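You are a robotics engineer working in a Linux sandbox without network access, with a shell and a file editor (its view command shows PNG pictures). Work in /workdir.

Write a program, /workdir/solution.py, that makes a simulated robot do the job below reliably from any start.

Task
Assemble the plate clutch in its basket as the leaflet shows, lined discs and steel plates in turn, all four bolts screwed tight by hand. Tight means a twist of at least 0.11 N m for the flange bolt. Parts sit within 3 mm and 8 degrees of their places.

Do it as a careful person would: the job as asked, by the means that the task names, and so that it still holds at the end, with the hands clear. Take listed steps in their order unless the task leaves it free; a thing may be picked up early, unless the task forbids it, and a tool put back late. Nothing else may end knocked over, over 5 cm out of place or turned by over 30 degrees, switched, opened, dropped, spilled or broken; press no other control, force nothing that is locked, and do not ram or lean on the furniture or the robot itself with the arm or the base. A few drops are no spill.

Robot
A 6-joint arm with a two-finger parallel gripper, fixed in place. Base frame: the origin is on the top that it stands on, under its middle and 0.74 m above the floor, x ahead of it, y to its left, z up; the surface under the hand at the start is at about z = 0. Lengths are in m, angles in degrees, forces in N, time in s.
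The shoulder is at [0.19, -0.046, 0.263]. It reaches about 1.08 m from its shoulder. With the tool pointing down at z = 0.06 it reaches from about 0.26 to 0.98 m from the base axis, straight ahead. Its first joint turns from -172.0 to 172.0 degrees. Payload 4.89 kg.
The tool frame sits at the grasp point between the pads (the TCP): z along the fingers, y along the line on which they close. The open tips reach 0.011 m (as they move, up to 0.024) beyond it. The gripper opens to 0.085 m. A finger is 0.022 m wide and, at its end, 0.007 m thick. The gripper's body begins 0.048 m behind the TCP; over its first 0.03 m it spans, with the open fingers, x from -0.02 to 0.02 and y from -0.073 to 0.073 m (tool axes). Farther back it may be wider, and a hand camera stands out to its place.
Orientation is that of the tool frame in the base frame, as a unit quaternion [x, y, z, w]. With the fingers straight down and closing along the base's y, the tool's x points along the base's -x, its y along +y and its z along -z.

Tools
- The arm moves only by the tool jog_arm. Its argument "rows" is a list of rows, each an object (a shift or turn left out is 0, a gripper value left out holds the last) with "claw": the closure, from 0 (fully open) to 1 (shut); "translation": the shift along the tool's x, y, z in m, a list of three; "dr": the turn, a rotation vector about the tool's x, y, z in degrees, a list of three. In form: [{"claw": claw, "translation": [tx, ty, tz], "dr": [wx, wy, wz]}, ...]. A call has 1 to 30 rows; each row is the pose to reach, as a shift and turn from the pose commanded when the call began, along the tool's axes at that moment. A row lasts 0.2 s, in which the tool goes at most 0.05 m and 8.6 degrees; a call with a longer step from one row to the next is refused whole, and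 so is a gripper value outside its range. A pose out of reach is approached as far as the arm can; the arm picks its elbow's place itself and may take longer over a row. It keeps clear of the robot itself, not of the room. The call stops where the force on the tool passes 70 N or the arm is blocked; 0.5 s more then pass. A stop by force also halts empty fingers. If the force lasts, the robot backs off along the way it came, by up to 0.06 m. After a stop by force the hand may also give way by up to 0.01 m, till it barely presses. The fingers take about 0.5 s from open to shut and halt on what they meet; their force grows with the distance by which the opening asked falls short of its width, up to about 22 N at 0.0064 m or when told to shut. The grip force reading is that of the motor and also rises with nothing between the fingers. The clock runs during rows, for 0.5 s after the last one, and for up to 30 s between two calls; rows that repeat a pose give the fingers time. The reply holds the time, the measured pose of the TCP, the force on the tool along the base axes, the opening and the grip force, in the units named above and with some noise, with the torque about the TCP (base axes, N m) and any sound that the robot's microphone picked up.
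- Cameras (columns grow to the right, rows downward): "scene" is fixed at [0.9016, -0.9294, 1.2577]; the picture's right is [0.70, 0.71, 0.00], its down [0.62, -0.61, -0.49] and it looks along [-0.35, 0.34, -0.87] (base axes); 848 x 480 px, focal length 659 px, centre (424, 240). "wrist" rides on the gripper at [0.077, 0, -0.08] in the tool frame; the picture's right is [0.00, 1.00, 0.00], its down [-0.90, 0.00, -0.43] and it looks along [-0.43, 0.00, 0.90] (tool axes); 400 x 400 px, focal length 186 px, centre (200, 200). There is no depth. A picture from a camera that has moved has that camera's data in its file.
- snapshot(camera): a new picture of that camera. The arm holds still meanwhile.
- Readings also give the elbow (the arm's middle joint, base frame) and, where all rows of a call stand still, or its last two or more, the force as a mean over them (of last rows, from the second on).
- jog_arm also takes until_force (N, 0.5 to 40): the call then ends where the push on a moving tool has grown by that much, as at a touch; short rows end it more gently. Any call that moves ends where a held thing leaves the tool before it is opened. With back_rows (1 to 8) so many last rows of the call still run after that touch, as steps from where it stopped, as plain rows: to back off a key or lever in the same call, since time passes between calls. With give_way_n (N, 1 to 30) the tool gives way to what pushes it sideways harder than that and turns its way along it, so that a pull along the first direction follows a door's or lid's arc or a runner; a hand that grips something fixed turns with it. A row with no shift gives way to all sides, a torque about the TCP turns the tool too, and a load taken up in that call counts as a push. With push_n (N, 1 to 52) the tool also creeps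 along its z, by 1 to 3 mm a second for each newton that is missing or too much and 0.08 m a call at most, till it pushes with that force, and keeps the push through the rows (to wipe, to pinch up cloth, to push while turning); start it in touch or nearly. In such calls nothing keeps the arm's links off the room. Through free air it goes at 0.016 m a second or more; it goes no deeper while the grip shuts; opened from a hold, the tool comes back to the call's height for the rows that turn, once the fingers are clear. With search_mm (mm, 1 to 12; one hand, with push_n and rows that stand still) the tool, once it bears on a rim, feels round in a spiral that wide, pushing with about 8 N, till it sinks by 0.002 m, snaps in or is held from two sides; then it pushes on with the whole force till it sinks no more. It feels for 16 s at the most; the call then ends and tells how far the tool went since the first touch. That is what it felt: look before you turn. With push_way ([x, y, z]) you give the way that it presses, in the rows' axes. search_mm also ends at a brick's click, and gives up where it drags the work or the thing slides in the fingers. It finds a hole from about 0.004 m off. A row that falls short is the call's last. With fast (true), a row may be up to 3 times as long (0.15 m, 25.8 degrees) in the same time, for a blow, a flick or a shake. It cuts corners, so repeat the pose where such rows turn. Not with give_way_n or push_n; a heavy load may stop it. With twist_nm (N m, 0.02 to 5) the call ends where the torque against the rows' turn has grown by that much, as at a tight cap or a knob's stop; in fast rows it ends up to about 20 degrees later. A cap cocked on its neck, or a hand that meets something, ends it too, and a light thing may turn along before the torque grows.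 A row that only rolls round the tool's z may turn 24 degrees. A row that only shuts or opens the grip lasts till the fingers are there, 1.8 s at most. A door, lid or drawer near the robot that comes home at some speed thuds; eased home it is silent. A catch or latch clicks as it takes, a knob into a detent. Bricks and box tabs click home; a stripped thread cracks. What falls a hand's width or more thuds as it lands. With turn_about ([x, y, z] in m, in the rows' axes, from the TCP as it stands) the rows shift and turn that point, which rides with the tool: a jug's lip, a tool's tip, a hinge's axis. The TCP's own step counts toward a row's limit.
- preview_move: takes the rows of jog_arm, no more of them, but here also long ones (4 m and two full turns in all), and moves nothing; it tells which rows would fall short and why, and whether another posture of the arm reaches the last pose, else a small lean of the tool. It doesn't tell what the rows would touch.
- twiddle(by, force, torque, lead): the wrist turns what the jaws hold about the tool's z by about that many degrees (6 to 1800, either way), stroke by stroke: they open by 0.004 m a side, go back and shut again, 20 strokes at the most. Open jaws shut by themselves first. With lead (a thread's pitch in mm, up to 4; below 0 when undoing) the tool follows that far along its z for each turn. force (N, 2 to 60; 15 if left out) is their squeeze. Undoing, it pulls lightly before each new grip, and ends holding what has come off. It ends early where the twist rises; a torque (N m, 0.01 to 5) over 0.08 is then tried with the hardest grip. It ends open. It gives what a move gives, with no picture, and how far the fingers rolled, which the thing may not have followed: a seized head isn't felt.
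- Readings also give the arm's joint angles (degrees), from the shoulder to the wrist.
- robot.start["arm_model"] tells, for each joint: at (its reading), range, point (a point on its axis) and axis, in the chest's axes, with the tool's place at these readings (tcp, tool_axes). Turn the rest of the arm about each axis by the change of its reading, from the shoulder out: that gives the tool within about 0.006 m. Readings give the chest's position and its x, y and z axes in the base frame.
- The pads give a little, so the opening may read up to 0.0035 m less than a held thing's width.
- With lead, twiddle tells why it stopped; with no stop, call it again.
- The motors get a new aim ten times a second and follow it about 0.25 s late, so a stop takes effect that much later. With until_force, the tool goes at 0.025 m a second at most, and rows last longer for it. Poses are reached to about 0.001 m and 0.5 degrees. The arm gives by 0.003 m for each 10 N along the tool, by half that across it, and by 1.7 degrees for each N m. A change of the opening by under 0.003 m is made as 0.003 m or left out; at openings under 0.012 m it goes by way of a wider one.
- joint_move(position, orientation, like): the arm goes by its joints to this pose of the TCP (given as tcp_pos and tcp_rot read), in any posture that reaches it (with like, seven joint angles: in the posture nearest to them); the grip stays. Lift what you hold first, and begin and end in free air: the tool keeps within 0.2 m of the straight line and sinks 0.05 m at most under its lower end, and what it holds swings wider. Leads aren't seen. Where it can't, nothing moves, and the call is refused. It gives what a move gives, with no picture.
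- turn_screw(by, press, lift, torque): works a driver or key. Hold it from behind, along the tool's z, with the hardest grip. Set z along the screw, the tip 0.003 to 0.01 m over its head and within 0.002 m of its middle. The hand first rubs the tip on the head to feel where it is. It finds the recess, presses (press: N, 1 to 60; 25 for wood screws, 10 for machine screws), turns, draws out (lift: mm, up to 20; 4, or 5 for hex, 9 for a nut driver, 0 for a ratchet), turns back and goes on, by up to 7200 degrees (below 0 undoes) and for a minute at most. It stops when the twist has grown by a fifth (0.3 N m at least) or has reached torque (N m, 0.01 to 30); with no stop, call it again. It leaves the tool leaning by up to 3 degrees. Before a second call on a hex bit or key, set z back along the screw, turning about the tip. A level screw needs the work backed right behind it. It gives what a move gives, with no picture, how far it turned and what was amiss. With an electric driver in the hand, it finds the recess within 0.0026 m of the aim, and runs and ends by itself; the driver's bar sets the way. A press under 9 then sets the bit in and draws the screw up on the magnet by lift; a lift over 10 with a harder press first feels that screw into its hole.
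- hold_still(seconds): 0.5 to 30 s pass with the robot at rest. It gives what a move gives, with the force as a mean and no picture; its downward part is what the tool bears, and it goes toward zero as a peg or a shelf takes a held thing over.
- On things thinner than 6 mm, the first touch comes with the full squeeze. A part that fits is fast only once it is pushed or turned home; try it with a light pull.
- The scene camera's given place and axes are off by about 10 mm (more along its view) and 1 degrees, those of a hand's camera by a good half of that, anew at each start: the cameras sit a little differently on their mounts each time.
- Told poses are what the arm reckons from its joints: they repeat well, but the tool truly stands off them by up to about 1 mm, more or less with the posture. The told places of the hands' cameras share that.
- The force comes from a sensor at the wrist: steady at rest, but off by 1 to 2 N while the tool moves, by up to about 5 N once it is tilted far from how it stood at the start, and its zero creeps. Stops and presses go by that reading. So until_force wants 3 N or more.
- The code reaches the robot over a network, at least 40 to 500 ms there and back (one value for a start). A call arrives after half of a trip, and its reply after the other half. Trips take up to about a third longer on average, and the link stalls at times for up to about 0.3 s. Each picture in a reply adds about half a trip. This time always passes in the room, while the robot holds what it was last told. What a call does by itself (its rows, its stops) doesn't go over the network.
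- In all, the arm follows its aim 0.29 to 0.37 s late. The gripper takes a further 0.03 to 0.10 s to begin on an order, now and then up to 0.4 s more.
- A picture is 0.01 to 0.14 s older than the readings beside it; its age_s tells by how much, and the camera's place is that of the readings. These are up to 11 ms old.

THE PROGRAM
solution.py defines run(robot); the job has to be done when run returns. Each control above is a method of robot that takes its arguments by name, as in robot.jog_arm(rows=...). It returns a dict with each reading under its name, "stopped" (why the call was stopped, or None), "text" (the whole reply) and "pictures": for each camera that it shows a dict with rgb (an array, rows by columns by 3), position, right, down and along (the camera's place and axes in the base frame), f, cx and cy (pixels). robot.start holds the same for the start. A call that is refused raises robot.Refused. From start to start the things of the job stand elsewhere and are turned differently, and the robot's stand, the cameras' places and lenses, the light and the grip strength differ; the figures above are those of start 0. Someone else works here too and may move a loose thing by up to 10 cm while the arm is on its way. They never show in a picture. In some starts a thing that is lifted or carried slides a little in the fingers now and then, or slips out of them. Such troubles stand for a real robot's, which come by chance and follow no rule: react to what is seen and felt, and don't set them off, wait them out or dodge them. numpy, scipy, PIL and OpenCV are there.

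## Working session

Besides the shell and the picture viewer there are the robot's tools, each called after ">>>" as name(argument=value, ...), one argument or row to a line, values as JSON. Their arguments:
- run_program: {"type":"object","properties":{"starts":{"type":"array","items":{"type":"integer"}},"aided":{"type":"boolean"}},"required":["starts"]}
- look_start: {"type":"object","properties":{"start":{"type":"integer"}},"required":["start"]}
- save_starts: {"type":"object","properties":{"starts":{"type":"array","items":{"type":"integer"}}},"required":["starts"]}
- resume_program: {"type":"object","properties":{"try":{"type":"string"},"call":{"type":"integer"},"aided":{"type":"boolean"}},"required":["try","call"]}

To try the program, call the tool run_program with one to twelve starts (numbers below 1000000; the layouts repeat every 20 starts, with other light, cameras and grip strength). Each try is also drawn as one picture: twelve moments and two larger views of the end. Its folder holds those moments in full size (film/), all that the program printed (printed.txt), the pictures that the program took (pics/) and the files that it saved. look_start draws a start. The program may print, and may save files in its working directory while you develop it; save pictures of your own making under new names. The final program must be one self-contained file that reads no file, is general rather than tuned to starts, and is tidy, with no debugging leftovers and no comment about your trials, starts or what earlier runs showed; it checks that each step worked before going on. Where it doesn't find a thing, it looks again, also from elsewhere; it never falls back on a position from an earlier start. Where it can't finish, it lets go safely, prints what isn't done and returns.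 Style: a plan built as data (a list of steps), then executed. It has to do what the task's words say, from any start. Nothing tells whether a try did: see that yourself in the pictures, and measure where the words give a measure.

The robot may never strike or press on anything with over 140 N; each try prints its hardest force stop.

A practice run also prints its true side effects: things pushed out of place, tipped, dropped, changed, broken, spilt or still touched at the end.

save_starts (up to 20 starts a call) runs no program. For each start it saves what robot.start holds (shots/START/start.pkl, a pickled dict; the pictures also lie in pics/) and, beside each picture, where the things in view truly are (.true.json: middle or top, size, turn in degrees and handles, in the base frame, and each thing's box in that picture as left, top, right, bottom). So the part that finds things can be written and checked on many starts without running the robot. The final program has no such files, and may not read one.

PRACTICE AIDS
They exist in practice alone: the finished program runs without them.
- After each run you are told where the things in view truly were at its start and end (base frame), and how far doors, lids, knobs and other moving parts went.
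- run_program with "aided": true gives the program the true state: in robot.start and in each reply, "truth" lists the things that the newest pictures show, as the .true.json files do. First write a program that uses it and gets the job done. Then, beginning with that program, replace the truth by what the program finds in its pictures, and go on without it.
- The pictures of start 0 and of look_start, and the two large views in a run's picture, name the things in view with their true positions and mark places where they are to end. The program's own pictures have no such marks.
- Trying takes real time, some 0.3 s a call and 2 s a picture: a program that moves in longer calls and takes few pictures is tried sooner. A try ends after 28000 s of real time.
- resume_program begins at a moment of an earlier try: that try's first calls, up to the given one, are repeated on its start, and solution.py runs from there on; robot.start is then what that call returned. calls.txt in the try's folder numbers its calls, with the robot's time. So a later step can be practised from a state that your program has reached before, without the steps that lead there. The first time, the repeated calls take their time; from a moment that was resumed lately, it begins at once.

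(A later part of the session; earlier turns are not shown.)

```bash
cd /workdir; cat src/e_bench.py src/f_grasp.py
```

```text
# ---------------------------------------------------------------- what lies where

MAP = np.arange(-0.6, 0.6, 0.003)       # the grid round the basket that the bench is mapped on


@dataclass(eq=False)
class Thing:
    """A loose part, where it was last seen and how surely."""
    part: object
    pose: np.ndarray
    sureness: float = 1.0

    @property
    def axis(self):
        return axes_of(self.pose).apply(UP)

    @property
    def upright(self):
        return self.axis[Z] > 0.9

    @property
    def lowest(self):
        flat = isinstance(self.part, Flat)
        return self.pose[Z] - (self.part.height / 2 if flat else self.part.drop(self.pose[PITCH]))

    def solids(self):
        part, slope = self.part, np.hypot(*self.axis[:2])

        def step(point, radius, bore=0.0):
            middle = placed(point, self.pose)
            return cylinder(middle, radius, middle[Z] + radius * slope, bore)

        if isinstance(part, Turned):
            return [step(along * UP, radius) for *ends, radius in part.steps for along in np.linspace(*ends, 3)]
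        posts = [step(POST_CIRCLE * heading(angle) + 0.0205 * UP, 0.0047) for angle in POST_BEARINGS if part is CENTRE]
        return posts + [step(top * UP, outer, inner)
                        for inner, outer, top in part.profile or ((part.bore, part.radius, part.height / 2),)]

    def paint(self, mask, view):
        """Fills the pixels that it covers in this view."""
        def fill(image, points, value):
            corners = np.rint(view.project(placed(points, self.pose))).clip(-3000, 3000).astype(np.int32)
            cv2.fillConvexPoly(image, cv2.convexHull(corners), value)

        own = np.zeros_like(mask)
        if isinstance(self.part, Turned):
            for rims in self.part.rims:
                fill(own, rims, 1)
        else:
            low = -self.part.height / 2
            fill(own, np.vstack([self.part.edges, arc(self.part.radius, low)])[:, :3], 1)
            if self.part.bore:
                fill(own, arc(self.part.bore - 0.001, 0.0)[:, :3], 0)
        mask |= cv2.dilate(own, disc(2))


def nearest(views, point, count=3):
    """The views that show the point best."""
    return sorted(views, key=lambda view: (not view.shows(point), np.linalg.norm(view.position - point[:3])
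                                           + apart(view.position, point)))[:count]


def freedoms(pose):
    """What is left open about a small part's pose: one that stands has only its place."""
    return (X, Y, Z, YAW, PITCH) if 20 < pose[PITCH] < 160 else (X, Y)


class Bench:
    """The board with its fittings, the loose parts on and round it, and whatever stands behind it."""

    def __init__(self, basket):
        self.basket, self.things, self.top, self.walls = basket, [], None, None
        self.ledges, self.fittings = self.on_board(LEDGES), self.on_board(FITTINGS)
        self.loose = dict(KIT)

    def on_board(self, solids):
        solids = np.array(solids)
        solids[:, :3] = placed(solids[:, :3], self.basket)
        solids[:, YAW] += self.basket[YAW]
        return solids

    def fix(self, thing):
        """Notes a part that is home as one more thing to keep clear of."""
        self.fittings = np.vstack([self.fittings, thing.solids()])
        if isinstance(thing.part, Flat):
            self.ledges = np.vstack([self.ledges, thing.solids()])
        self.loose[thing.part] -= 1
        self.things = [other for other in self.things if self.loose[other.part]]

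    def floor(self, point):
        """The height of the surface at this point."""
        return float(np.max(self.ledges[:, Z] * (beside(point[:3], self.ledges) < 0)))

    def floors(self, point):
        """The heights of the surfaces that a thing at about this point may rest on."""
        return {self.floor(point[:3] + radius * heading(angle)) for radius in (0.0, 0.007) for angle in range(0, 360, 45)}

    def under(self, thing):
        """The height of the surface that bears the thing."""
        return max(self.floor(thing.pose), min(self.floors(thing.pose), key=lambda floor: abs(floor - thing.lowest)))

    def in_basket(self, point):
        return apart(point, self.basket) < 0.068

    def solids(self, floor=0.0, without=None):
        """Everything that stands higher than the floor."""
        solids = np.vstack([self.ledges[:1], self.fittings, self.walls]
                           + [thing.solids() for thing in self.things if thing is not without])
        return solids[solids[:, Z] > floor + 0.0005]

    def map_table(self, views):
        """Maps the open top, and what stands behind the board as steps that rise from where the top ends."""
        points = placed(box(MAP, MAP, (0.0,)), self.basket).reshape(len(MAP), len(MAP), 3)
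        green = np.max([sample(view.colours['green'] * view.clear, view.project(points)) for view in views], axis=0)
        top = (green > 0.5) | (beside(points, self.ledges[:1])[..., 0] < 0.003)
        top = cv2.morphologyEx(top.astype(np.uint8), cv2.MORPH_OPEN, disc(1))
        top = cv2.morphologyEx(top, cv2.MORPH_CLOSE, disc(9))
        self.top = cv2.erode(top, disc(1))
        behind = np.flatnonzero(MAP < 0)[::-1]
        ends = MAP[behind[top[behind].argmin(axis=0)]]
        self.walls = self.on_board([solid(x - 0.012 * k - 0.05, y, 0.05, 0.01, 0.008 + 0.02 * k)
                                    for x, y in zip(ends[::6], MAP[::6]) if abs(y) < 0.44 for k in range(8)])

    def on_top(self, points):
        """Whether these points lie over the open top, outside the basket."""
        local = Frame.of(self.basket).inv().apply(points[..., :3])
        cells = np.rint((local[..., :2] - MAP[0]) / (MAP[1] - MAP[0])).clip(0, len(MAP) - 1).astype(int)
        return (self.top[cells[..., X], cells[..., Y]] > 0) & (np.hypot(local[..., X], local[..., Y]) > 0.068)

    def refresh(self, views, middle=None, radius=np.inf):
        """Replaces what is known within the radius of the middle by what these views show there."""
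        middle = self.basket if middle is None else middle

        def within(points):
            return (np.linalg.norm(points[..., :2] - middle[:2], axis=-1) < radius) & self.on_top(points)

        self.things = [thing for thing in self.things if apart(thing.pose, middle) > radius or self.in_basket(thing.pose)]
        self.find_flat(views, within)
        self.find_small(views, within)

    def find_flat(self, views, within):
        """Looks for patterns that are the same at any turn, then tries the flat parts that show them."""
        grid = placed(box(MAP, MAP, (0.0,)), self.basket)
        grid = grid[within(grid)]
        for edges, parts in ((around(37, line((0.05, 0, 0), (0.056, 0, 0), 1)), (DISC,)),
                             (arc(0.06, 0.0)[::2], (PLATE, COVER, CENTRE)), (arc(0.019, 0.0)[::2], (WASHER,))):
            pattern, parts = Flat('pattern', edges, 360.0, 0.0, 0.0, 0.0), [part for part in parts if self.loose[part]]
            for z in (0.0235, 0.015) if parts else ():
                total, count = np.zeros(len(grid)), np.zeros(len(grid))
                for view in views:
                    near = np.flatnonzero(np.linalg.norm(grid[:, :2] - view.position[:2], axis=1) < 0.7 * view.position[Z])
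                    if len(near):
                        under = np.array([*view.position[:2], 0, 0, 0, 0])
                        good, seen = view.agreement(pattern, under, grid[near] - under[:3] + z * UP)
                        total[near] += (good * seen).sum(axis=1)
                        count[near] += seen.sum(axis=1)
                peaks, misses = total / np.maximum(count, 0.8 * len(edges)), 0
                while misses < 3:
                    for thing in self.things:
                        if isinstance(thing.part, Flat):
                            peaks[np.linalg.norm(grid[:, :2] - thing.pose[:2], axis=1) < thing.part.radius + 0.01] = 0
                    if peaks.max(initial=0) < 0.25:
                        break
                    point = grid[peaks.argmax()] + z * UP
                    thing = max((self.try_flat(part, point, views) for part in parts), key=lambda found: found.sureness)
                    if thing.sureness > 0.48:
                        self.things.append(thing)
                    else:
                        misses += 1
                    peaks[np.linalg.norm(grid[:, :2] - point[:2], axis=1) < 0.012] = 0

    def try_flat(self, part, point, views):
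        """The best fit of a flat part whose outer edge is centred near this point."""
        views = nearest(views, point, 2)
        pose = np.array([*point[:2], point[Z] - (CENTRE.edges[0, Z] if part is CENTRE else 0.0), self.basket[YAW], 0, 0])
        pose = scan(part, pose, views, 0.006 if part is DISC else 0.004, 0.002,
                    part.turns(part.period / 2, 3.0 if part in (DISC, PLATE) else 5.0), (-0.003, 0.0, 0.003))[0]
        level = self.rested(part, fit(part, pose, views, (X, Y, Z) + part.turning, (3.0, 1.5)), views)
        pose = plainer(part, level, fit(part, pose, views, (X, Y, Z, PITCH, ROLL) + part.turning, (4.0, 3.0, 1.5)), views)
        return Thing(part, pose, float(score(part, pose, views)[0]))

    @staticmethod
    def rested(part, pose, views):
        """The pose of a level flat part, set exactly on the surface that it seems to lie on."""
        heights = part.height / 2 + np.array([0.0, BOARD_TOP, RIDGE[Z] if part is WASHER else STAND_TOP])
        height = heights[np.argmin(abs(heights - pose[Z]))]
        if abs(height - pose[Z]) > 0.004:
            return pose
        return fit(part, [pose[X], pose[Y], height, pose[YAW], 0, 0], views, (X, Y) + part.turning, (2.0, 1.5))

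    def hidden(self, view, colour, without=None):
        """1 where the view cannot tell whether a small part of this colour is there."""
        mask = view.bulk.copy()
        for thing in self.things:
            if isinstance(thing.part, Flat):
                thing.paint(mask, view)
        if colour == 'blue':
            mask[cv2.dilate(view.colours['blue'], disc(1)) > 0.3] = 0
        for thing in self.things + [Thing(WHOLE_CLUTCH, self.basket)]:
            if isinstance(thing.part, Turned) and thing is not without:
                thing.paint(mask, view)
        return mask

    def find_small(self, views, within):
        """Explains the grey and blue blobs one by one, those seen from straight above first."""
        for colour, parts in (('blue', (SPRING,)), ('grey', (BOLT, PUSH_PIECE))):
            hidden, tried = {view: self.hidden(view, colour) for view in views}, []
            parts = [part for part in parts if self.loose[part]]
            while parts:
                blobs = [(view, pixel, point) for view in views for pixel, point in self.blobs(view, colour, hidden[view])
                         if within(point) and all(apart(point, other) > 0.012 for other in tried)
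                         and apart(point, view.position) < 0.8 * view.position[Z]]
                if not blobs:
                    break
                view, pixel, point = min(blobs, key=lambda blob: apart(blob[2], blob[0].position) / blob[0].position[Z])
                tried.append(point)
                thing = self.try_small(parts, view, pixel, [Patch(other, point, colour, hidden[other])
                                                            for other in nearest(views, point)])
                if thing.sureness > 0.5 and self.on_top(thing.pose):
                    self.things.append(thing)
                    for other in views:
                        thing.paint(hidden[other], other)

    @staticmethod
    def blobs(view, colour, hidden):
        """The pixels and rough places of the patches of this colour that are as big as a small part."""
        mask = ((view.colours[colour] * view.clear > 0.6) & (hidden == 0)).astype(np.uint8)
        _, _, boxes, middles = cv2.connectedComponentsWithStats(cv2.morphologyEx(mask, cv2.MORPH_OPEN, disc(1)))
        points = view.ground(middles, 0.022)
        depths = (points - view.position) @ view.axes[:, 2]
        areas = boxes[:, cv2.CC_STAT_AREA] * (depths / view.picture['f']) ** 2
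        whole = (boxes[:, :2].min(axis=1) > 5) & (boxes[:, :2] + boxes[:, 2:4] < np.subtract(mask.shape[::-1], 5)).all(axis=1)
        keep = (areas > 7e-5) & (areas < 1.5e-3) & (depths > 0) & whole
        return zip(middles[keep], points[keep])

    def confirm(self, thing, view):
        """The pose of a thing, refined in a view from close by; None if it is not there any more."""
        part, pose = thing.part, thing.pose
        if isinstance(part, Flat):
            pose = scan(part, pose, [view], 0.002, 0.001, part.turns(4, 1))[0]
            pose = fit(part, pose, [view], (X, Y) + part.turning, (2.0, 1.5))
            return pose if score(part, pose, [view])[0] > 0.45 else None
        patch, floor = Patch(view, pose, part.colour, self.hidden(view, part.colour, thing)), self.under(thing)
        if patch.in_sight(part, pose, floor) < 0.5:
            return pose
        pose = fit_silhouette(part, pose, [patch], floor, (X, Y))[0]
        if likeness(part, pose, [patch], floor) < 0.5 or apart(pose, thing.pose) > (0.003 if thing.upright else 0.004):
            return None
        return pose if thing.upright else thing.pose       # the end of one that lies mirrors the board in this view

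    def try_small(self, parts, view, pixel, patches):
        """The small part and pose that explain the blob at this pixel best."""
        shade = np.clip(np.mean([patch.shade() for patch in patches]) + 0.03, -0.3, 0.3)
        floors = self.floors(view.ground(pixel, 0.022)) | self.floors(view.ground(pixel, 0.008))
        floors.add(min(*floors, BOARD_TOP))
        guesses = []
        for part in parts:
            for pitch, floor in product(part.pitches, floors):
                yaws = range(0, 360, 20) if 0 < pitch < 180 else (0,)
                guesses.append((part, floor, [np.array([0, 0, floor + part.drop(pitch), yaw, pitch, 0]) for yaw in yaws]))
            for socket in placed(np.reshape(SOCKETS.get(part, []), (-1, 3)), self.basket):
                if apart(socket, view.ground(pixel, socket[Z] + 0.008)) < 0.008:
                    guesses.append((part, self.floor(socket), [np.array([0, 0, socket[Z], 0, 0, 0])]))
        rough = []
        for part, floor, poses in guesses:
            for pose in poses:
                centroid = placed([0, 0, part.centroid], pose)
                pose[:2] = (view.ground(pixel, centroid[Z]) - centroid)[:2]
            costs = [sum((patch.misfit(part, pose, floor) ** 2).sum() for patch in patches) for pose in poses]
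            rough.append((min(costs) * np.exp(-1.5 * shade * part.shade), part, floor, poses[np.argmin(costs)]))
        fine = [(*fit_silhouette(part, pose, patches, floor, freedoms(pose)), part, floor)
                for _, part, floor, pose in sorted(rough, key=lambda guess: guess[0])[:4]]
        pose, _, part, floor = min(fine, key=lambda guess: guess[1] * np.exp(-1.5 * shade * guess[2].shade))
        return Thing(part, pose, likeness(part, pose, patches, floor))


# ---------------------------------------------------------------- ways to take a part

@dataclass(frozen=True)
class Hold:
    """The openings of the fingers in taking a part."""
    before: float
    stages: tuple           # asked in turn, so that the fingers close gently
    held: tuple             # the least and the most that is then read
    after: float            # lets it go
    spread: float = None    # asked last, with the fingertips kept at one height

    @property
    def width(self):
        return min(OPEN, round(sum(self.held) / 2, 4))


@dataclass(frozen=True, eq=False)
class Option:
    """A frame of the tool that would do, and how awkward it is."""
    frame: Frame
    awkward: float
    hold: Hold = None
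    pose: np.ndarray = None     # where the part is then


# The rings are taken from inside by opening the fingers, whose reading then hardly tells whether they hold one.
HOLDS = {WASHER: Hold(0.05, (0.03,), (0.034, 0.041), 0.048),
         CENTRE: Hold(0.038, (0.03, 0.0), (0.024, 0.031), 0.036),
         DISC: Hold(0.066, (0.085,), (0.083, 0.09), 0.074),
         PLATE: Hold(0.06, (0.066,), (0.075, 0.083), 0.064, 0.078),
         COVER: Hold(0.036, (0.024, 0.0), (0.019, 0.025), 0.032),
         PUSH_PIECE: Hold(0.02, (0.012, 0.008, 0.0), (0.008, 0.0115), 0.018),
         SPRING: Hold(0.026, (0.018, 0.0), (0.0135, 0.018), 0.023),
         BOLT: Hold(0.023, (0.014, 0.0), (0.0118, 0.016), 0.021)}
TCP_OVER_MIDDLE = {WASHER: 0.0195, CENTRE: 0.012, DISC: 0.0063, PLATE: 0.0128, COVER: 0.03,
                   PUSH_PIECE: 0.0235, SPRING: 0.0234, BOLT: 0.029}
PADS_BEGIN = {PUSH_PIECE: -0.0005, SPRING: -0.003, BOLT: 0.0045}    # along the axis of one that lies
SIDES = np.arange(0.0, 360.0, 15.0)
SKIM = 0.0005               # the fingertips keep this far over the floor


def tips_at(point, side, lean, width):
    """The tool frame that has the middle of its fingertips at the point."""
    frame = Frame.tool(point, side, lean)
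    return frame.shifted(-frame.axes.apply([0, 0, fingertip(width)]))


def skimming(frame, width, floor):
    """The frame moved along the fingers till their lowest corner just clears the floor."""
    lowest = frame.apply(box((-0.011, 0.011), (0.0,), (fingertip(width),)))[:, Z].min()
    way = frame.axes.apply(UP)
    return frame.shifted(way * (floor + SKIM - lowest) / way[Z])


def fitting_grasps(thing, floor):
    """The grasps from which a part can go straight to its place."""
    part, pose, hold = thing.part, thing.pose, HOLDS[thing.part]
    if isinstance(part, Flat):
        for side in SIDES[::6] if part is CENTRE else SIDES:
            frame = Frame.of(pose) * Frame.tool(TCP_OVER_MIDDLE[part] * UP, side)
            if part is WASHER:
                frame = max(frame, skimming(frame, hold.width, floor), key=lambda tool: tool.place[Z])
            yield Option(frame, 0.0, hold)
    elif thing.upright:
        for side, lean, shift in product(SIDES, (0, 15, -15, 25, -25), (0, 0.005, -0.005)):
            height = TCP_OVER_MIDDLE[part] - fingertip(hold.width) + 0.007 * np.sin(np.radians(abs(lean)))
            yield Option(tips_at(pose[:3] + height * UP + shift * heading(side), side, lean, hold.width),
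                         abs(lean) / 15 + abs(shift) / 0.005, hold)
    elif thing.axis[Z] > -0.9:
        for end, twist, lean in product((1, -1) if part is SPRING else (1,), (0, 8, -8), (8, 0)):
            axis = end * thing.axis
            slope = -np.degrees(np.arcsin(axis[Z]))
            begin = pose[:3] + axis * (PADS_BEGIN[part] + 0.006 * np.sin(np.radians(abs(slope - lean))))
            frame = Frame.tool(begin, bearing(axis) + twist, lean)
            if slope - lean < 13:
                yield Option(skimming(frame.shifted(frame.axes.apply([0.011, 0, 0])), hold.width, floor),
                             abs(twist) / 8 + abs(lean - np.clip(slope + 8, 0, 8)) / 8, hold)


def shifting_grasps(thing, floor):
    """The grasps that only serve to lay a part down at a better spot."""
    part, pose = thing.part, thing.pose
    if part in (DISC, PLATE):
        hold = Hold(0.034, (0.02, 0.0), (0.011, 0.021), 0.03)
        for angle, turn, lean in product(SIDES, (90, -90), (0, 20, -20, 27, -27)):
            tips = placed((part.bore + 0.06) / 2 * heading(angle) - 0.006 * UP, pose)
            frame = tips_at(tips, pose[YAW] + angle + turn, lean, hold.width)
            yield Option(max(frame, skimming(frame, hold.width, floor), key=lambda tool: tool.place[Z]),
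                         abs(lean) / 15, hold)
    elif isinstance(part, Turned) and not thing.upright:
        for turn, lean, shift in product(SIDES, (0, 15, -15, 25, -25), (0, 0.006, -0.006)):
            side = pose[YAW] + turn
            across = (placed(part.rims, pose) - pose[:3]) @ heading(side + 90.0)
            size = round(float(np.ptp(across)), 3)
            hold = Hold(size + 0.006, (size, 0.0), (0.005, size + 0.003), size + 0.007)
            frame = Frame.tool(pose[:3] + shift * heading(side) + (across.max() + across.min()) / 2 * heading(side + 90.0),
                               side, lean)
            yield Option(skimming(frame, hold.width, floor),
                         abs(lean) / 15 + abs(shift) / 0.006 + abs(wrap(turn, 90.0)) / 15, hold)


def clearance(frame, widths, solids, floor):
    """How near the hand comes to the solids, up to 0.01 m; below 0 if it meets them or the floor."""
    points = frame.apply(np.vstack([hand_points(width) for width in widths]))
    if points[:, Z].min() < floor + 0.0002:
        return -1.0
    solids = solids[(beside(frame.place, solids) < 0.35) & (solids[:, Z] > points[:, Z].min() - 0.01)]
    rooms = [0.01]
    for layer in np.array_split(points[np.argsort(points[:, Z])], 8):
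        middle = layer.mean(axis=0)
        near = ((solids[:, Z] > layer[0, Z] - 0.01)
                & (beside(middle, solids) < np.linalg.norm(layer - middle, axis=1).max() + 0.01))
        if near.any():
            rooms.append(gaps(layer, solids[near]).min())
    return float(min(rooms))


def in_hand(part, pose, tool):
    """A part's frame in the tool's, once the fingers have drawn what they grip to their middle."""
    frame = tool.inv() * Frame.of(pose)
    if isinstance(part, Flat):
        return frame if abs(frame.place[Y]) > 0.01 else frame.shifted([0, -frame.place[Y], 0])
    x, y, z = frame.axes.apply(UP)
    if abs(y) > 0.3:
        return frame
    x, z = (-x, -z) if part is SPRING and x < z else (x, z)
    return Frame(frame.place * [1, 0, 1], Rot.from_euler('y', np.arctan2(x, z)))
```

```bash
cd /workdir; cat src/g_job.py src/h_plan.py
```

```text
# ---------------------------------------------------------------- handling

@dataclass(frozen=True)
class Seat:
    """The heights of a part's middle on the way into its place, and how it is pushed in."""
    meets: float            # where it can first run into something
    caught: float           # from where on it falls home by itself
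    let_go: float
    push: float = 0.0       # N, with which to feel for the way in


SEATS = {WASHER: Seat(0.069, 0.067, 0.048, 5.0), CENTRE: Seat(0.089, 0.085, 0.068, 12.0),
         DISC: Seat(0.0835, 0.0818, 0.079), PLATE: Seat(0.083, 0.081, 0.078), COVER: Seat(0.103, 0.09, 0.072, 8.0),
         PUSH_PIECE: Seat(0.085, 0.081, 0.072, 6.0), SPRING: Seat(0.1035, 0.099, 0.085, 4.0),
         BOLT: Seat(0.1015, 0.0985, 0.094, 6.0)}
PUSH_PIECE_ON_POST = Seat(0.106, 0.1025, 0.096, 6.0)
HOVER = 0.035               # how far over a grasp the last look is taken
PROBES = [radius * heading(angle) for radius, count in ((0.0, 1), (0.001, 6), (0.002, 10))
          for angle in np.arange(0, 360, 360 / count)]     # where a level hand, whose hold is slight, tries for a hole
OVER_BASKET = 0.122         # the height at which a part waits over its place


@dataclass(eq=False)
class Held:
    """The part in the fingers."""
    part: object
    frame: Frame            # in the tool's frame
    hold: Hold
    taken: Frame            # where the tool stood in taking it
    failures: int = 0


class Hand:
    """Finds parts, takes them and lowers them into place."""

    def __init__(self, robot):
        self.arm = Arm(robot)
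        self.eyes = Eyes(self.arm)
        self.bench, self.held = None, None
        self.stale = True           # whether the bench may have changed since it was surveyed
        self.shunned = []           # the frames of grasps that came to nothing

    def survey(self):
        basket = self.bench.basket
        views = [self.eyes.look_down(placed([x, way * y, 0], basket), 0.19, basket[YAW], OPEN)
                 for x, way in ((0.03, 1), (0.2, -1)) for y in (-0.3, -0.1, 0.1, 0.3)]
        if self.bench.top is None:
            self.bench.map_table(views)
        self.bench.refresh(views)
        self.stale = False

    def look_closely(self, point):
        """Measures the small parts round this point anew, from straight above and from one side."""
        basket, views = self.bench.basket, []
        aside = heading(basket[YAW] + 90.0)
        for spot in (point[:3] + 0.06 * np.sign((point - basket)[:3] @ aside) * aside, point[:3]):
            option = self.choose([Option(Frame.tool(spot * [1, 1, 0] - CAMERA_OFFSET * heading(side) + height * UP, side),
                                         (height - 0.13) / 0.03)
                                  for side in basket[YAW] + SIDES[::3] for height in (0.13, 0.16, 0.19)], (OPEN,))
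            views.append(self.eyes.look(option.frame, OPEN) if option else self.eyes.look_down(spot, 0.19, basket[YAW]))
        self.bench.refresh(views, point, 0.03)

    def choose(self, options, widths=None, floor=0.0, without=None):
        """The least awkward of the options that leaves the hand room and that the arm reaches, or None."""
        def awkward(option):
            frame = option.frame
            shunned = sum(apart(frame.place, other.place) < 0.004 and frame.angle_to(other) < 12 for other in self.shunned)
            return option.awkward + 2 * shunned + (frame.tilt < 30) * abs(wrap(frame.side - self.bench.basket[YAW])) / 360

        solids, ranked = self.bench.solids(floor, without), []
        for cost, option in sorted(((awkward(option), option) for option in options), key=lambda pair: pair[0]):
            if sum(other <= cost for other, _ in ranked) >= 4:
                break
            if self.arm.may_reach(option.frame):
                room = clearance(option.frame, widths or (option.hold.before, option.hold.width), solids, floor)
                if room > 0.0003:
                    ranked.append((cost + 4 * max(0.0, 1 - room / 0.0035) ** 2, option))
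        ranked.sort(key=lambda pair: pair[0])
        return next((option for _, option in ranked[:8] if self.arm.reaches(option.frame)), None)

    def candidates(self, part):
        """The surest things of this kind: first one astray in the basket, then those that lie, then near ones."""
        bench = self.bench
        things = sorted((thing for thing in bench.things if thing.part is part), key=lambda thing: -thing.sureness)
        return sorted(things[:bench.loose[part]],
                      key=lambda thing: (not bench.in_basket(thing.pose), thing.upright, apart(thing.pose, bench.basket)))

    def fetch(self, part):
        """Takes a loose part of this kind so that it can go straight to its place, shifting it first if need be."""
        bench = self.bench
        if self.held and self.held.failures > 1:
            self.lay_down()
        for _ in range(4):
            if self.held:
                return
            if self.stale or not self.candidates(part):
                self.survey()
            for thing in self.candidates(part)[:1]:
                if isinstance(part, Turned) and not (thing.upright or bench.in_basket(thing.pose)):
                    self.look_closely(thing.pose)
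            things = self.candidates(part)
            for grasps, thing in product((fitting_grasps, shifting_grasps), things):
                option = self.choose(grasps(thing, bench.under(thing)), floor=bench.under(thing), without=thing)
                if option:
                    self.take(thing, option)
                    if grasps is shifting_grasps:
                        self.lay_down()
                    break
            else:
                self.stale = True
                raise Trouble(f'no {part.name} is within reach' if things else f'no {part.name} is to be seen')
        if not self.held:
            raise Trouble(f'the {part.name} cannot be laid where it is easy to take')

    def take(self, thing, option):
        arm, part, hold, pose, frame = self.arm, thing.part, option.hold, thing.pose, option.frame
        arm.travel(frame.shifted(HOVER * UP), hold.before)
        self.stale = True
        if not self.bench.in_basket(pose):
            pose = self.bench.confirm(thing, self.eyes.snap())
            if pose is None:
                raise Trouble(f'the {part.name} is not where it was seen')
            frame = Frame.of(pose) * Frame.of(thing.pose).inv() * frame
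        self.bench.things.remove(thing)
        self.shunned.append(frame)
        if arm.lower(frame, 0.005, 4.0) and arm.tool.place[Z] > frame.place[Z] + 0.0012:
            raise Trouble(f'the fingers met something on the way to the {part.name}')
        arm.grip(*hold.stages)
        if hold.spread:
            arm.spread(hold.spread)
        self.held = Held(part, in_hand(part, pose, arm.tool), hold, arm.tool)
        self.check_hold()
        arm.rise()
        self.check_hold()
        self.shunned.pop()
        self.stale = False

    def check_hold(self):
        held = self.held
        if not held.hold.held[0] <= self.arm.width <= held.hold.held[1]:
            self.abandon()
            raise Trouble(f'the fingers do not hold the {held.part.name}')

    def abandon(self):
        """Ends a doubtful hold. Unless the fingers are shut on nothing, they let go where they took the part."""
        arm, held = self.arm, self.held
        self.held, self.stale = None, True
        if arm.width > 0.003 and np.linalg.norm(arm.tool.place - held.taken.place) > 0.005:
            arm.travel(held.taken.shifted(HOVER * UP))
            arm.lower(held.taken, 0.005, 3.0)
        arm.let_go(held.hold.after)

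    def measure_held(self):
        """Measures how a flat part sits in the fingers, which hide what shows the turn of the centre."""
        held, tool, view = self.held, self.arm.tool, self.eyes.snap()
        part, turning = held.part, () if held.part is CENTRE else held.part.turning
        guesses = [tool * Frame(held.frame.place, Rot.from_euler('y', swing, degrees=True) * held.frame.axes)
                   for swing in (0, 3.5, -3.5)]
        pose = max((scan(part, guess.pose, [view], 0.003, 0.001, part.turns(4.5 * len(turning), 1.5),
                         np.arange(-0.004, 0.0091, 0.001)) for guess in guesses), key=lambda found: found[1])[0]
        level = fit(part, pose * [1, 1, 1, 1, 0, 0], [view], (X, Y, Z) + turning)
        pose = plainer(part, level, fit(part, pose, [view], (X, Y, Z, PITCH, ROLL) + turning), [view])
        if score(part, pose, [view])[0] > 0.4:
            held.frame = tool.inv() * Frame.of(pose)
        elif part in (DISC, PLATE):
            self.abandon()
            raise Trouble(f'the {part.name} is not to be seen on the fingers')

    def carrying(self, poses):
        """The options of holding the part at these poses. A level hand comes best from the side away from the arm."""
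        for pose, awkward in poses:
            frame = Frame.of(pose) * self.held.frame.inv()
            wrist = bearing(frame.axes.apply(-UP))
            yield Option(frame, awkward + (frame.tilt > 30) * abs(wrap(wrist - bearing(frame.place - COLUMN))) / 60,
                         self.held.hold, np.array(pose))

    def release(self):
        hold, self.held = self.held.hold, None
        self.arm.let_go(hold.after)
        self.arm.rise(0.145)

    def free_stands(self):
        """Poses for the held ring on blocks that bear none."""
        bench, lay = self.bench, self.held.taken * self.held.frame
        for spot in placed([[*stand, STAND_TOP + self.held.part.height / 2] for stand in STANDS], bench.basket):
            if all(apart(spot, thing.pose) > 0.08 for thing in bench.things) and apart(spot, COLUMN) > 0.3:
                yield from (([*spot, lay.pose[YAW] + turn, 0, 0], apart(spot, lay.place) / 0.3) for turn in SIDES)

    def free_spots(self):
        """Poses for the held part on the board, as it lay before. One that stood on its head is tipped over."""
        bench, held, lay = self.bench, self.held, self.held.taken * self.held.frame
        flat, axes, fall = isinstance(held.part, Flat), lay.axes, 0.0005
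        if not flat and held.part is not SPRING and axes.apply(UP)[Z] < -0.9:
            axes, fall = Rot.from_rotvec(55 * heading(held.taken.side - 90.0), degrees=True) * axes, 0.005
        axis = axes.apply(UP)
        rest = held.part.height / 2 if flat else held.part.drop(np.degrees(np.arccos(np.clip(axis[Z], -1, 1))))
        spots = placed(box(np.arange(0.02, 0.2, 0.02), np.arange(-0.36, 0.37, 0.02), (BOARD_TOP + rest + fall,)), bench.basket)
        rooms = beside(spots, bench.solids(BOARD_TOP)).min(axis=1) - (held.part.radius if flat else 0.0)
        facing = bearing(axis) if abs(axis[Z]) < 0.9 else held.taken.side
        for (spot, room), turn in product(zip(spots, rooms), (0, 45, -45, 90, -90)):
            if room > 0.005 and apart(spot, COLUMN) > 0.33:
                yield (Frame(spot, axes).turned(bench.basket[YAW] + turn - facing).pose,
                       max(0.0, 0.04 - room) / 0.005 + apart(spot, lay.place) / 0.3 + abs(turn) / 90)

    def lay_down(self):
        """Lays the held part where there is room all round it, and looks how it came to rest."""
        arm, bench, part, hold = self.arm, self.bench, self.held.part, self.held.hold
        poses = self.free_stands() if part in (DISC, PLATE) else self.free_spots()
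        option = self.choose(self.carrying(poses), (hold.width, hold.after), BOARD_TOP)
        if option is None:
            raise Trouble(f'there is no room to lay the {part.name} down')
        arm.travel(option.frame.shifted(0.02 * UP))
        self.check_hold()
        arm.lower(option.frame.shifted(-0.001 * UP), 0.002, 3.0)
        self.release()
        if isinstance(part, Turned):
            self.look_closely(option.pose)
        else:
            view = self.eyes.look_down(option.pose, 0.15, bench.basket[YAW], OPEN)
            bench.refresh([view], option.pose, 0.03)

    def insert(self, spots, yaws, seat):
        """Lowers the held part into the best of these spots and lets go."""
        arm, held = self.arm, self.held
        part, flat = held.part, isinstance(held.part, Flat)
        heights = (OVER_BASKET,) if flat else np.linspace(seat.let_go, seat.caught - 0.0015, 4)
        leans = (0, -4, -8) if held.frame.tilt > 45 else (0,)       # a level hand may need its wrist a little higher
        poses = (((Frame.of([*spot[:2], z - part.height / 2, yaw, lean, 0]) * Frame(part.height / 2 * UP, Rot.identity())).pose,
                  (z - heights[0]) / 0.006 + 0.1 * rank - lean / 4)
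                 for (rank, spot), z, yaw, lean in product(enumerate(spots), heights, yaws, leans))
        option = self.choose(self.carrying(poses), (held.hold.width, held.hold.after), 0.082 if flat else 0.0)
        held.failures += 1 if option else 2
        if option is None:
            raise Trouble(f'the hand has no room to put the {part.name} in')

        def tool_at(z):
            return Frame.of([*option.pose[:2], z, *option.pose[YAW:]]) * held.frame.inv()

        def height():
            return (arm.tool * held.frame).place[Z]

        arm.travel(tool_at(OVER_BASKET))
        self.check_hold()
        if flat:
            self.measure_held()
        lowest, caught = seat.let_go if flat else option.pose[Z], seat.caught
        if part in (DISC, PLATE):
            lowest = max(lowest, CENTRE_RIM + 0.002 + fingertip(arm.width) - tool_at(0.0).place[Z])
            caught = max(caught, lowest + 0.0015)
        stopped = (arm.lower(tool_at(max(seat.meets + 0.003, lowest)), 0.005, 3.0)
                   or arm.lower(tool_at(lowest), 0.0013, 3.5))
        if stopped and option.frame.tilt > 30:
            for offset in PROBES:
                if height() < caught:
                    break
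                arm.move(tool_at(seat.meets + 0.0015).shifted(offset))
                arm.lower(tool_at(lowest).shifted(offset), 0.0013, 5.0)
        elif stopped and seat.push and height() > (lowest + 0.003 if flat else caught):
            arm.press(seat.push, search_mm=3)
        self.check_hold()
        if height() > caught:
            raise Trouble(f'the {part.name} did not go in')
        self.release()

    def recover(self, trouble=None):
        """Gets the hand out into free air after trouble."""
        if isinstance(trouble, Slip):
            self.held, self.stale = None, True
        self.arm.rise()
        if self.held:
            self.check_hold()


# ---------------------------------------------------------------- the clutch

THREAD_PITCH = 0.001
TIGHT = 0.11                # N m
HEAD_HIGH, HEAD_LOW = 0.0995, 0.093     # where the fingertips take a bolt that is just put in, and one that is home


class Job(Hand):
    """The steps of the plan. Each has an action and a check."""

    def __init__(self, robot):
        super().__init__(robot)
        self.centre = None          # the pose of the splined centre in the basket
        self.sprung, self.filled, self.bolted = set(), set(), set()     # posts, by their bearings

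    def post(self, angle):
        return placed(POST_CIRCLE * heading(angle), self.centre)

    def posts(self, but):
        return [self.post(angle) for angle in POST_BEARINGS if angle not in but]

    def look_in(self):
        """A picture straight down into the basket."""
        self.bench.things = [thing for thing in self.bench.things if not self.bench.in_basket(thing.pose)]
        return self.eyes.look_down(self.bench.basket, 0.125, self.bench.basket[YAW], 0.05)

    def find_bench(self, step):
        self.bench = Bench(self.eyes.find_basket())

    def bench_is_known(self, step):
        return self.bench is not None

    def turn_of(self, part):
        """The yaw at which a flat part meshes: with the centre's splines and posts, or with the basket's."""
        return (self.centre if part in (PLATE, COVER) else self.bench.basket)[YAW]

    def fit_flat(self, step):
        part = step.part
        astray = [thing for thing in self.bench.things if thing.part is part and self.bench.in_basket(thing.pose)]
        if astray and part in (DISC, PLATE):
            return self.coax(astray[0])
        self.fetch(part)
        yaws = SIDES if part is WASHER else self.turn_of(part) + np.arange(0, 360, part.period)
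        self.insert([self.centre if part is COVER else self.bench.basket], yaws, SEATS[part])

    def coax(self, ring):
        """Wiggles a ring that hangs on the splines or in the slots, with the fingertips on its face."""
        arm, basket = self.arm, self.bench.basket
        top = ring.pose[Z] + ring.part.height / 2
        frame = tips_at([*basket[:2], top], basket[YAW], 0.0, OPEN)
        arm.travel(frame.at_height(0.115), OPEN)
        arm.lower(frame.shifted(-0.003 * UP), 0.0015, 3.0)
        turn = wrap(self.turn_of(ring.part) - ring.pose[YAW], ring.part.period)
        arm.jog([arm.row(arm.aim.turned(share * turn + wiggle)) for share, wiggle
                 in ((0.3, 0), (0.6, 0), (1, 0), (1, 3), (1, 6), (1, 2), (1, -2), (1, -6), (1, -3), (1, 0))], push_n=3)
        arm.rise(0.145)

    def flat_is_home(self, step):
        """One that is seen higher up in the basket is noted as astray."""
        part, view = step.part, self.look_in()
        home = np.array([*self.bench.basket[:2], step.height, self.turn_of(part), 0, 0])

        def seen(model, heights, free):
            pose = scan(model, home, [view], 0.003, 0.001, model.turns(9, 1.5), heights)[0]
            pose = fit(model, pose, [view], free + model.turning, (2.0, 1.5))
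            red, green, _ = np.median(sample(view.rgb, view.project(placed(arc(0.053, 0.0)[:, :3], pose))), axis=0)
            wrong_colour = part in (DISC, PLATE) and (red > 1.09 * green) != (part is DISC)
            return None if wrong_colour or score(model, pose, [view])[0] < 0.45 else pose

        pose = seen(PLATE_EDGE if part is PLATE else part, (-0.001, 0.0, 0.001), (X, Y, Z))
        if pose is None or pose[Z] > step.height + 0.003:
            pose = seen(part, np.arange(0.004, 0.036, 0.002), (X, Y, Z, PITCH, ROLL))
            if pose is not None:
                self.bench.things.append(Thing(part, pose))
            return False
        if part is CENTRE:
            self.centre = np.array([*pose[:2], step.height, pose[YAW], 0, 0])
        self.measure_posts(view)
        self.bench.fix(Thing(part, self.centre if part is CENTRE else home))
        return True

    def measure_posts(self, view):
        """Notes which posts no longer show their dark hole in a bright ring, and measures the centre by the others."""
        if self.centre is None:
            return
        ends = {angle: around(1, POST_END, phase=angle) for angle in POST_BEARINGS}
        self.filled = set()
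        for angle, edges in ends.items():
            pose = scan(Flat('post', edges, 360.0, 0.0, 0.0, 0.0), self.centre, [view], 0.0025, 0.0005)[0]
            hole, ring = (view.brightness(arc(radius, 0.02, at=POST_CIRCLE * heading(angle)), pose)
                          for radius in (0.001, 0.0037))
            if np.percentile(hole, 80) > np.percentile(ring, 20) - 0.25:
                self.filled.add(angle)
        if len(self.filled) < 4:
            posts = Flat('posts', np.vstack([ends[angle] for angle in ends if angle not in self.filled]), 360.0, 0.0, 0.0, 0.0)
            pose = scan(posts, self.centre, [view], 0.0005, 0.0005, np.arange(-5, 6))[0]
            pose = fit(posts, pose, [view], (X, Y, YAW), (1.5, 1.0))
            if score(posts, pose, [view])[0] > 0.5:
                self.centre = pose

    def fit_push_piece(self, step):
        """One that is taken lying is only stood in a post, to be taken from above at the next attempt."""
        self.fetch(PUSH_PIECE)
        if self.held.frame.tilt > 45:
            self.insert(self.posts(but=()), SIDES, PUSH_PIECE_ON_POST)
        else:
            self.insert([self.bench.basket], SIDES, SEATS[PUSH_PIECE])

    def push_piece_is_home(self, step):
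        """Its dark collar hides the shaft's bright end all round, and the centre's boss shows all round the collar."""
        view, basket = self.look_in(), self.bench.basket
        collar, boss = view.brightness(arc(0.0065, 0.0705), basket), view.brightness(arc(0.0122, 0.0655), basket)
        self.measure_posts(view)
        self.bench.things += [Thing(PUSH_PIECE, np.array([*self.post(angle)[:2], 0.0985, 0, 0, 0])) for angle in self.filled]
        if np.percentile(collar, 85) > np.percentile(boss, 25) - 0.1:
            return False
        self.bench.fix(Thing(PUSH_PIECE, basket + [0, 0, step.height, 0, 0, 0]))
        return True

    def fit_spring(self, step):
        self.fetch(SPRING)
        self.insert(self.posts(but=self.sprung), SIDES, SEATS[SPRING])

    def spring_is_home(self, step):
        view = self.look_in()
        self.measure_posts(view)
        for angle in set(POST_BEARINGS) - self.sprung:
            poses = [np.array([*self.post(angle)[:2], step.height + rise, 0, 0, 0]) for rise in (0.0, 0.016, 0.027)]
            patch = Patch(view, poses[1], 'blue', 0)
            likes = [likeness(SPRING, pose, [patch], 0.0775) for pose in poses]
            if max(likes) > 0.4 and np.argmax(likes) == 0:
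                self.sprung.add(angle)
                self.bench.fix(Thing(SPRING, poses[0]))
            elif max(likes) > 0.4:
                self.bench.things.append(Thing(SPRING, poses[np.argmax(likes)]))
        return len(self.sprung) > 4 - step.loose

    def fit_bolt(self, step):
        """A bolt that stands in a post is screwed home. If there is none, one is put in first."""
        if not self.filled - self.bolted:
            self.fetch(BOLT)
            self.insert(self.posts(but=self.filled), SIDES, SEATS[BOLT])
            self.measure_posts(self.look_in())
        for angle in list(self.filled - self.bolted)[:1]:
            self.screw(self.post(angle))
            self.bench.fix(Thing(BOLT, np.array([*self.post(angle)[:2], step.height, 0, 0, 0])))
            self.bolted.add(angle)

    def bolt_is_tight(self, step):
        self.measure_posts(self.look_in())
        return len(self.bolted & self.filled) > 4 - step.loose

    def screw(self, post):
        """Turns the bolt in this post home, stroke by stroke, and tightens it."""
        arm, hold = self.arm, HOLDS[BOLT]

        def rolls(frame, to, step=ROW_ROLL):
            angles = np.linspace(0, to - arm.wrist, 2 + int(abs(to - arm.wrist) / step))[1:]
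            return [dict(translation=arm.row(frame)['translation'], dr=[0, 0, float(angle)]) for angle in angles]

        def wind_back(tips, to):
            frame = Frame(np.array([*post[:2], tips + fingertip(hold.width)]), arm.aim.axes)
            rows = rolls(frame, to)
            arm.jog([dict(translation=rows[0]['translation'], claw=claw(hold.after))] * 2 + rows + [dict(rows[-1], claw=1.0)])
            if not hold.held[0] < arm.width < 0.0195:
                self.stale = True
                arm.grip(hold.after)
                raise Trouble('the bolt is not in its post')

        tips = HEAD_HIGH
        frame = tips_at([*post[:2], tips], self.bench.basket[YAW], 0.0, hold.width)
        arm.travel(frame.shifted(0.015 * UP), hold.before, 0.145)
        if arm.lower(frame, 0.002, 4.0):
            raise Trouble('the fingers met the head of the bolt')
        for _ in range(12):
            wind_back(tips, -WRIST_LIMIT)
            if arm.jog(rolls(arm.aim, WRIST_LIMIT), push_n=2, twist_nm=0.1):
                wind_back(tips, -100.0)
                if self.tighten():
                    return arm.rise(0.145)
            tips = max(HEAD_LOW, tips - 1.15 * THREAD_PITCH)
        arm.grip(hold.after)
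        raise Trouble('the bolt does not get tight')

    def tighten(self):
        """Twists on till the head's corners force the jaws apart. Returns whether that took enough torque."""
        arm = self.arm

        def feel(*rows):
            arm.jog(list(rows))
            return arm.reading['wrist_torque'][Z], arm.width

        feel(*(dict(dr=[0, 0, 6.0 * k]) for k in range(1, 16)))
        twists, widths = zip(*(feel(dict(dr=[0, 0, 5.0])) for _ in range(12)))
        idle = np.mean([feel(dict(claw=claw(HOLDS[BOLT].after)))[0] for _ in range(3)])
        return np.ptp(widths) > 0.001 and np.mean(sorted(twists)[-3:]) - idle > TIGHT

    def stand_clear(self):
        """Puts down whatever is still held, at worst where it was taken, and takes the hand up out of the way."""
        with suppress(Trouble):
            self.recover()
            if self.held:
                self.lay_down()
        if self.held:
            self.abandon()
        self.arm.rise(0.3)


# ---------------------------------------------------------------- the plan

@dataclass(frozen=True)
class Step:
    name: str
    action: object
    check: object
    part: object = None
    height: float = 0.0     # of the part's middle when it is home
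    loose: int = 1          # how many parts of its kind are loose before the step


PLAN = [
    Step('find the basket', Job.find_bench, Job.bench_is_known),
    Step('centre washer', Job.fit_flat, Job.flat_is_home, WASHER, 0.047),
    Step('splined centre', Job.fit_flat, Job.flat_is_home, CENTRE, 0.068),
    *[Step(f'{part.name} {1 + k // 2}', Job.fit_flat, Job.flat_is_home, part, 0.0535 + 0.0023 * k, (8 - k) // 2)
      for k, part in enumerate([DISC, PLATE] * 3 + [DISC])],
    Step('push piece', Job.fit_push_piece, Job.push_piece_is_home, PUSH_PIECE, 0.073),
    Step('spring cover', Job.fit_flat, Job.flat_is_home, COVER, 0.073),
    *[Step(f'spring {1 + k}', Job.fit_spring, Job.spring_is_home, SPRING, 0.076, 4 - k) for k in range(4)],
    *[Step(f'flange bolt {1 + k}', Job.fit_bolt, Job.bolt_is_tight, BOLT, 0.088, 4 - k) for k in range(4)],
]
ATTEMPTS = 8


def perform(job, step, troubles):
    """Tries a step until its check is passed. Returns whether it was."""
    def attempt(action, *arguments):
        try:
            return action(job, *arguments)
        except troubles as trouble:
            print(f'{step.name}: {trouble}')
            with suppress(*troubles):
                job.recover(trouble)

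    for _ in range(ATTEMPTS):
        attempt(step.action, step)
        if job.held is None and attempt(step.check, step):
            return True
    return False


def run(robot):
    job, troubles = Job(robot), (Trouble, robot.Refused)
    left = list(PLAN)
    while left and perform(job, left[0], troubles):
        left.pop(0)
    try:
        job.stand_clear()
    except troubles as trouble:
        print(f'standing clear: {trouble}')
    print('Not done: ' + ', '.join(step.name for step in left) if left else 'The clutch is assembled.')
```

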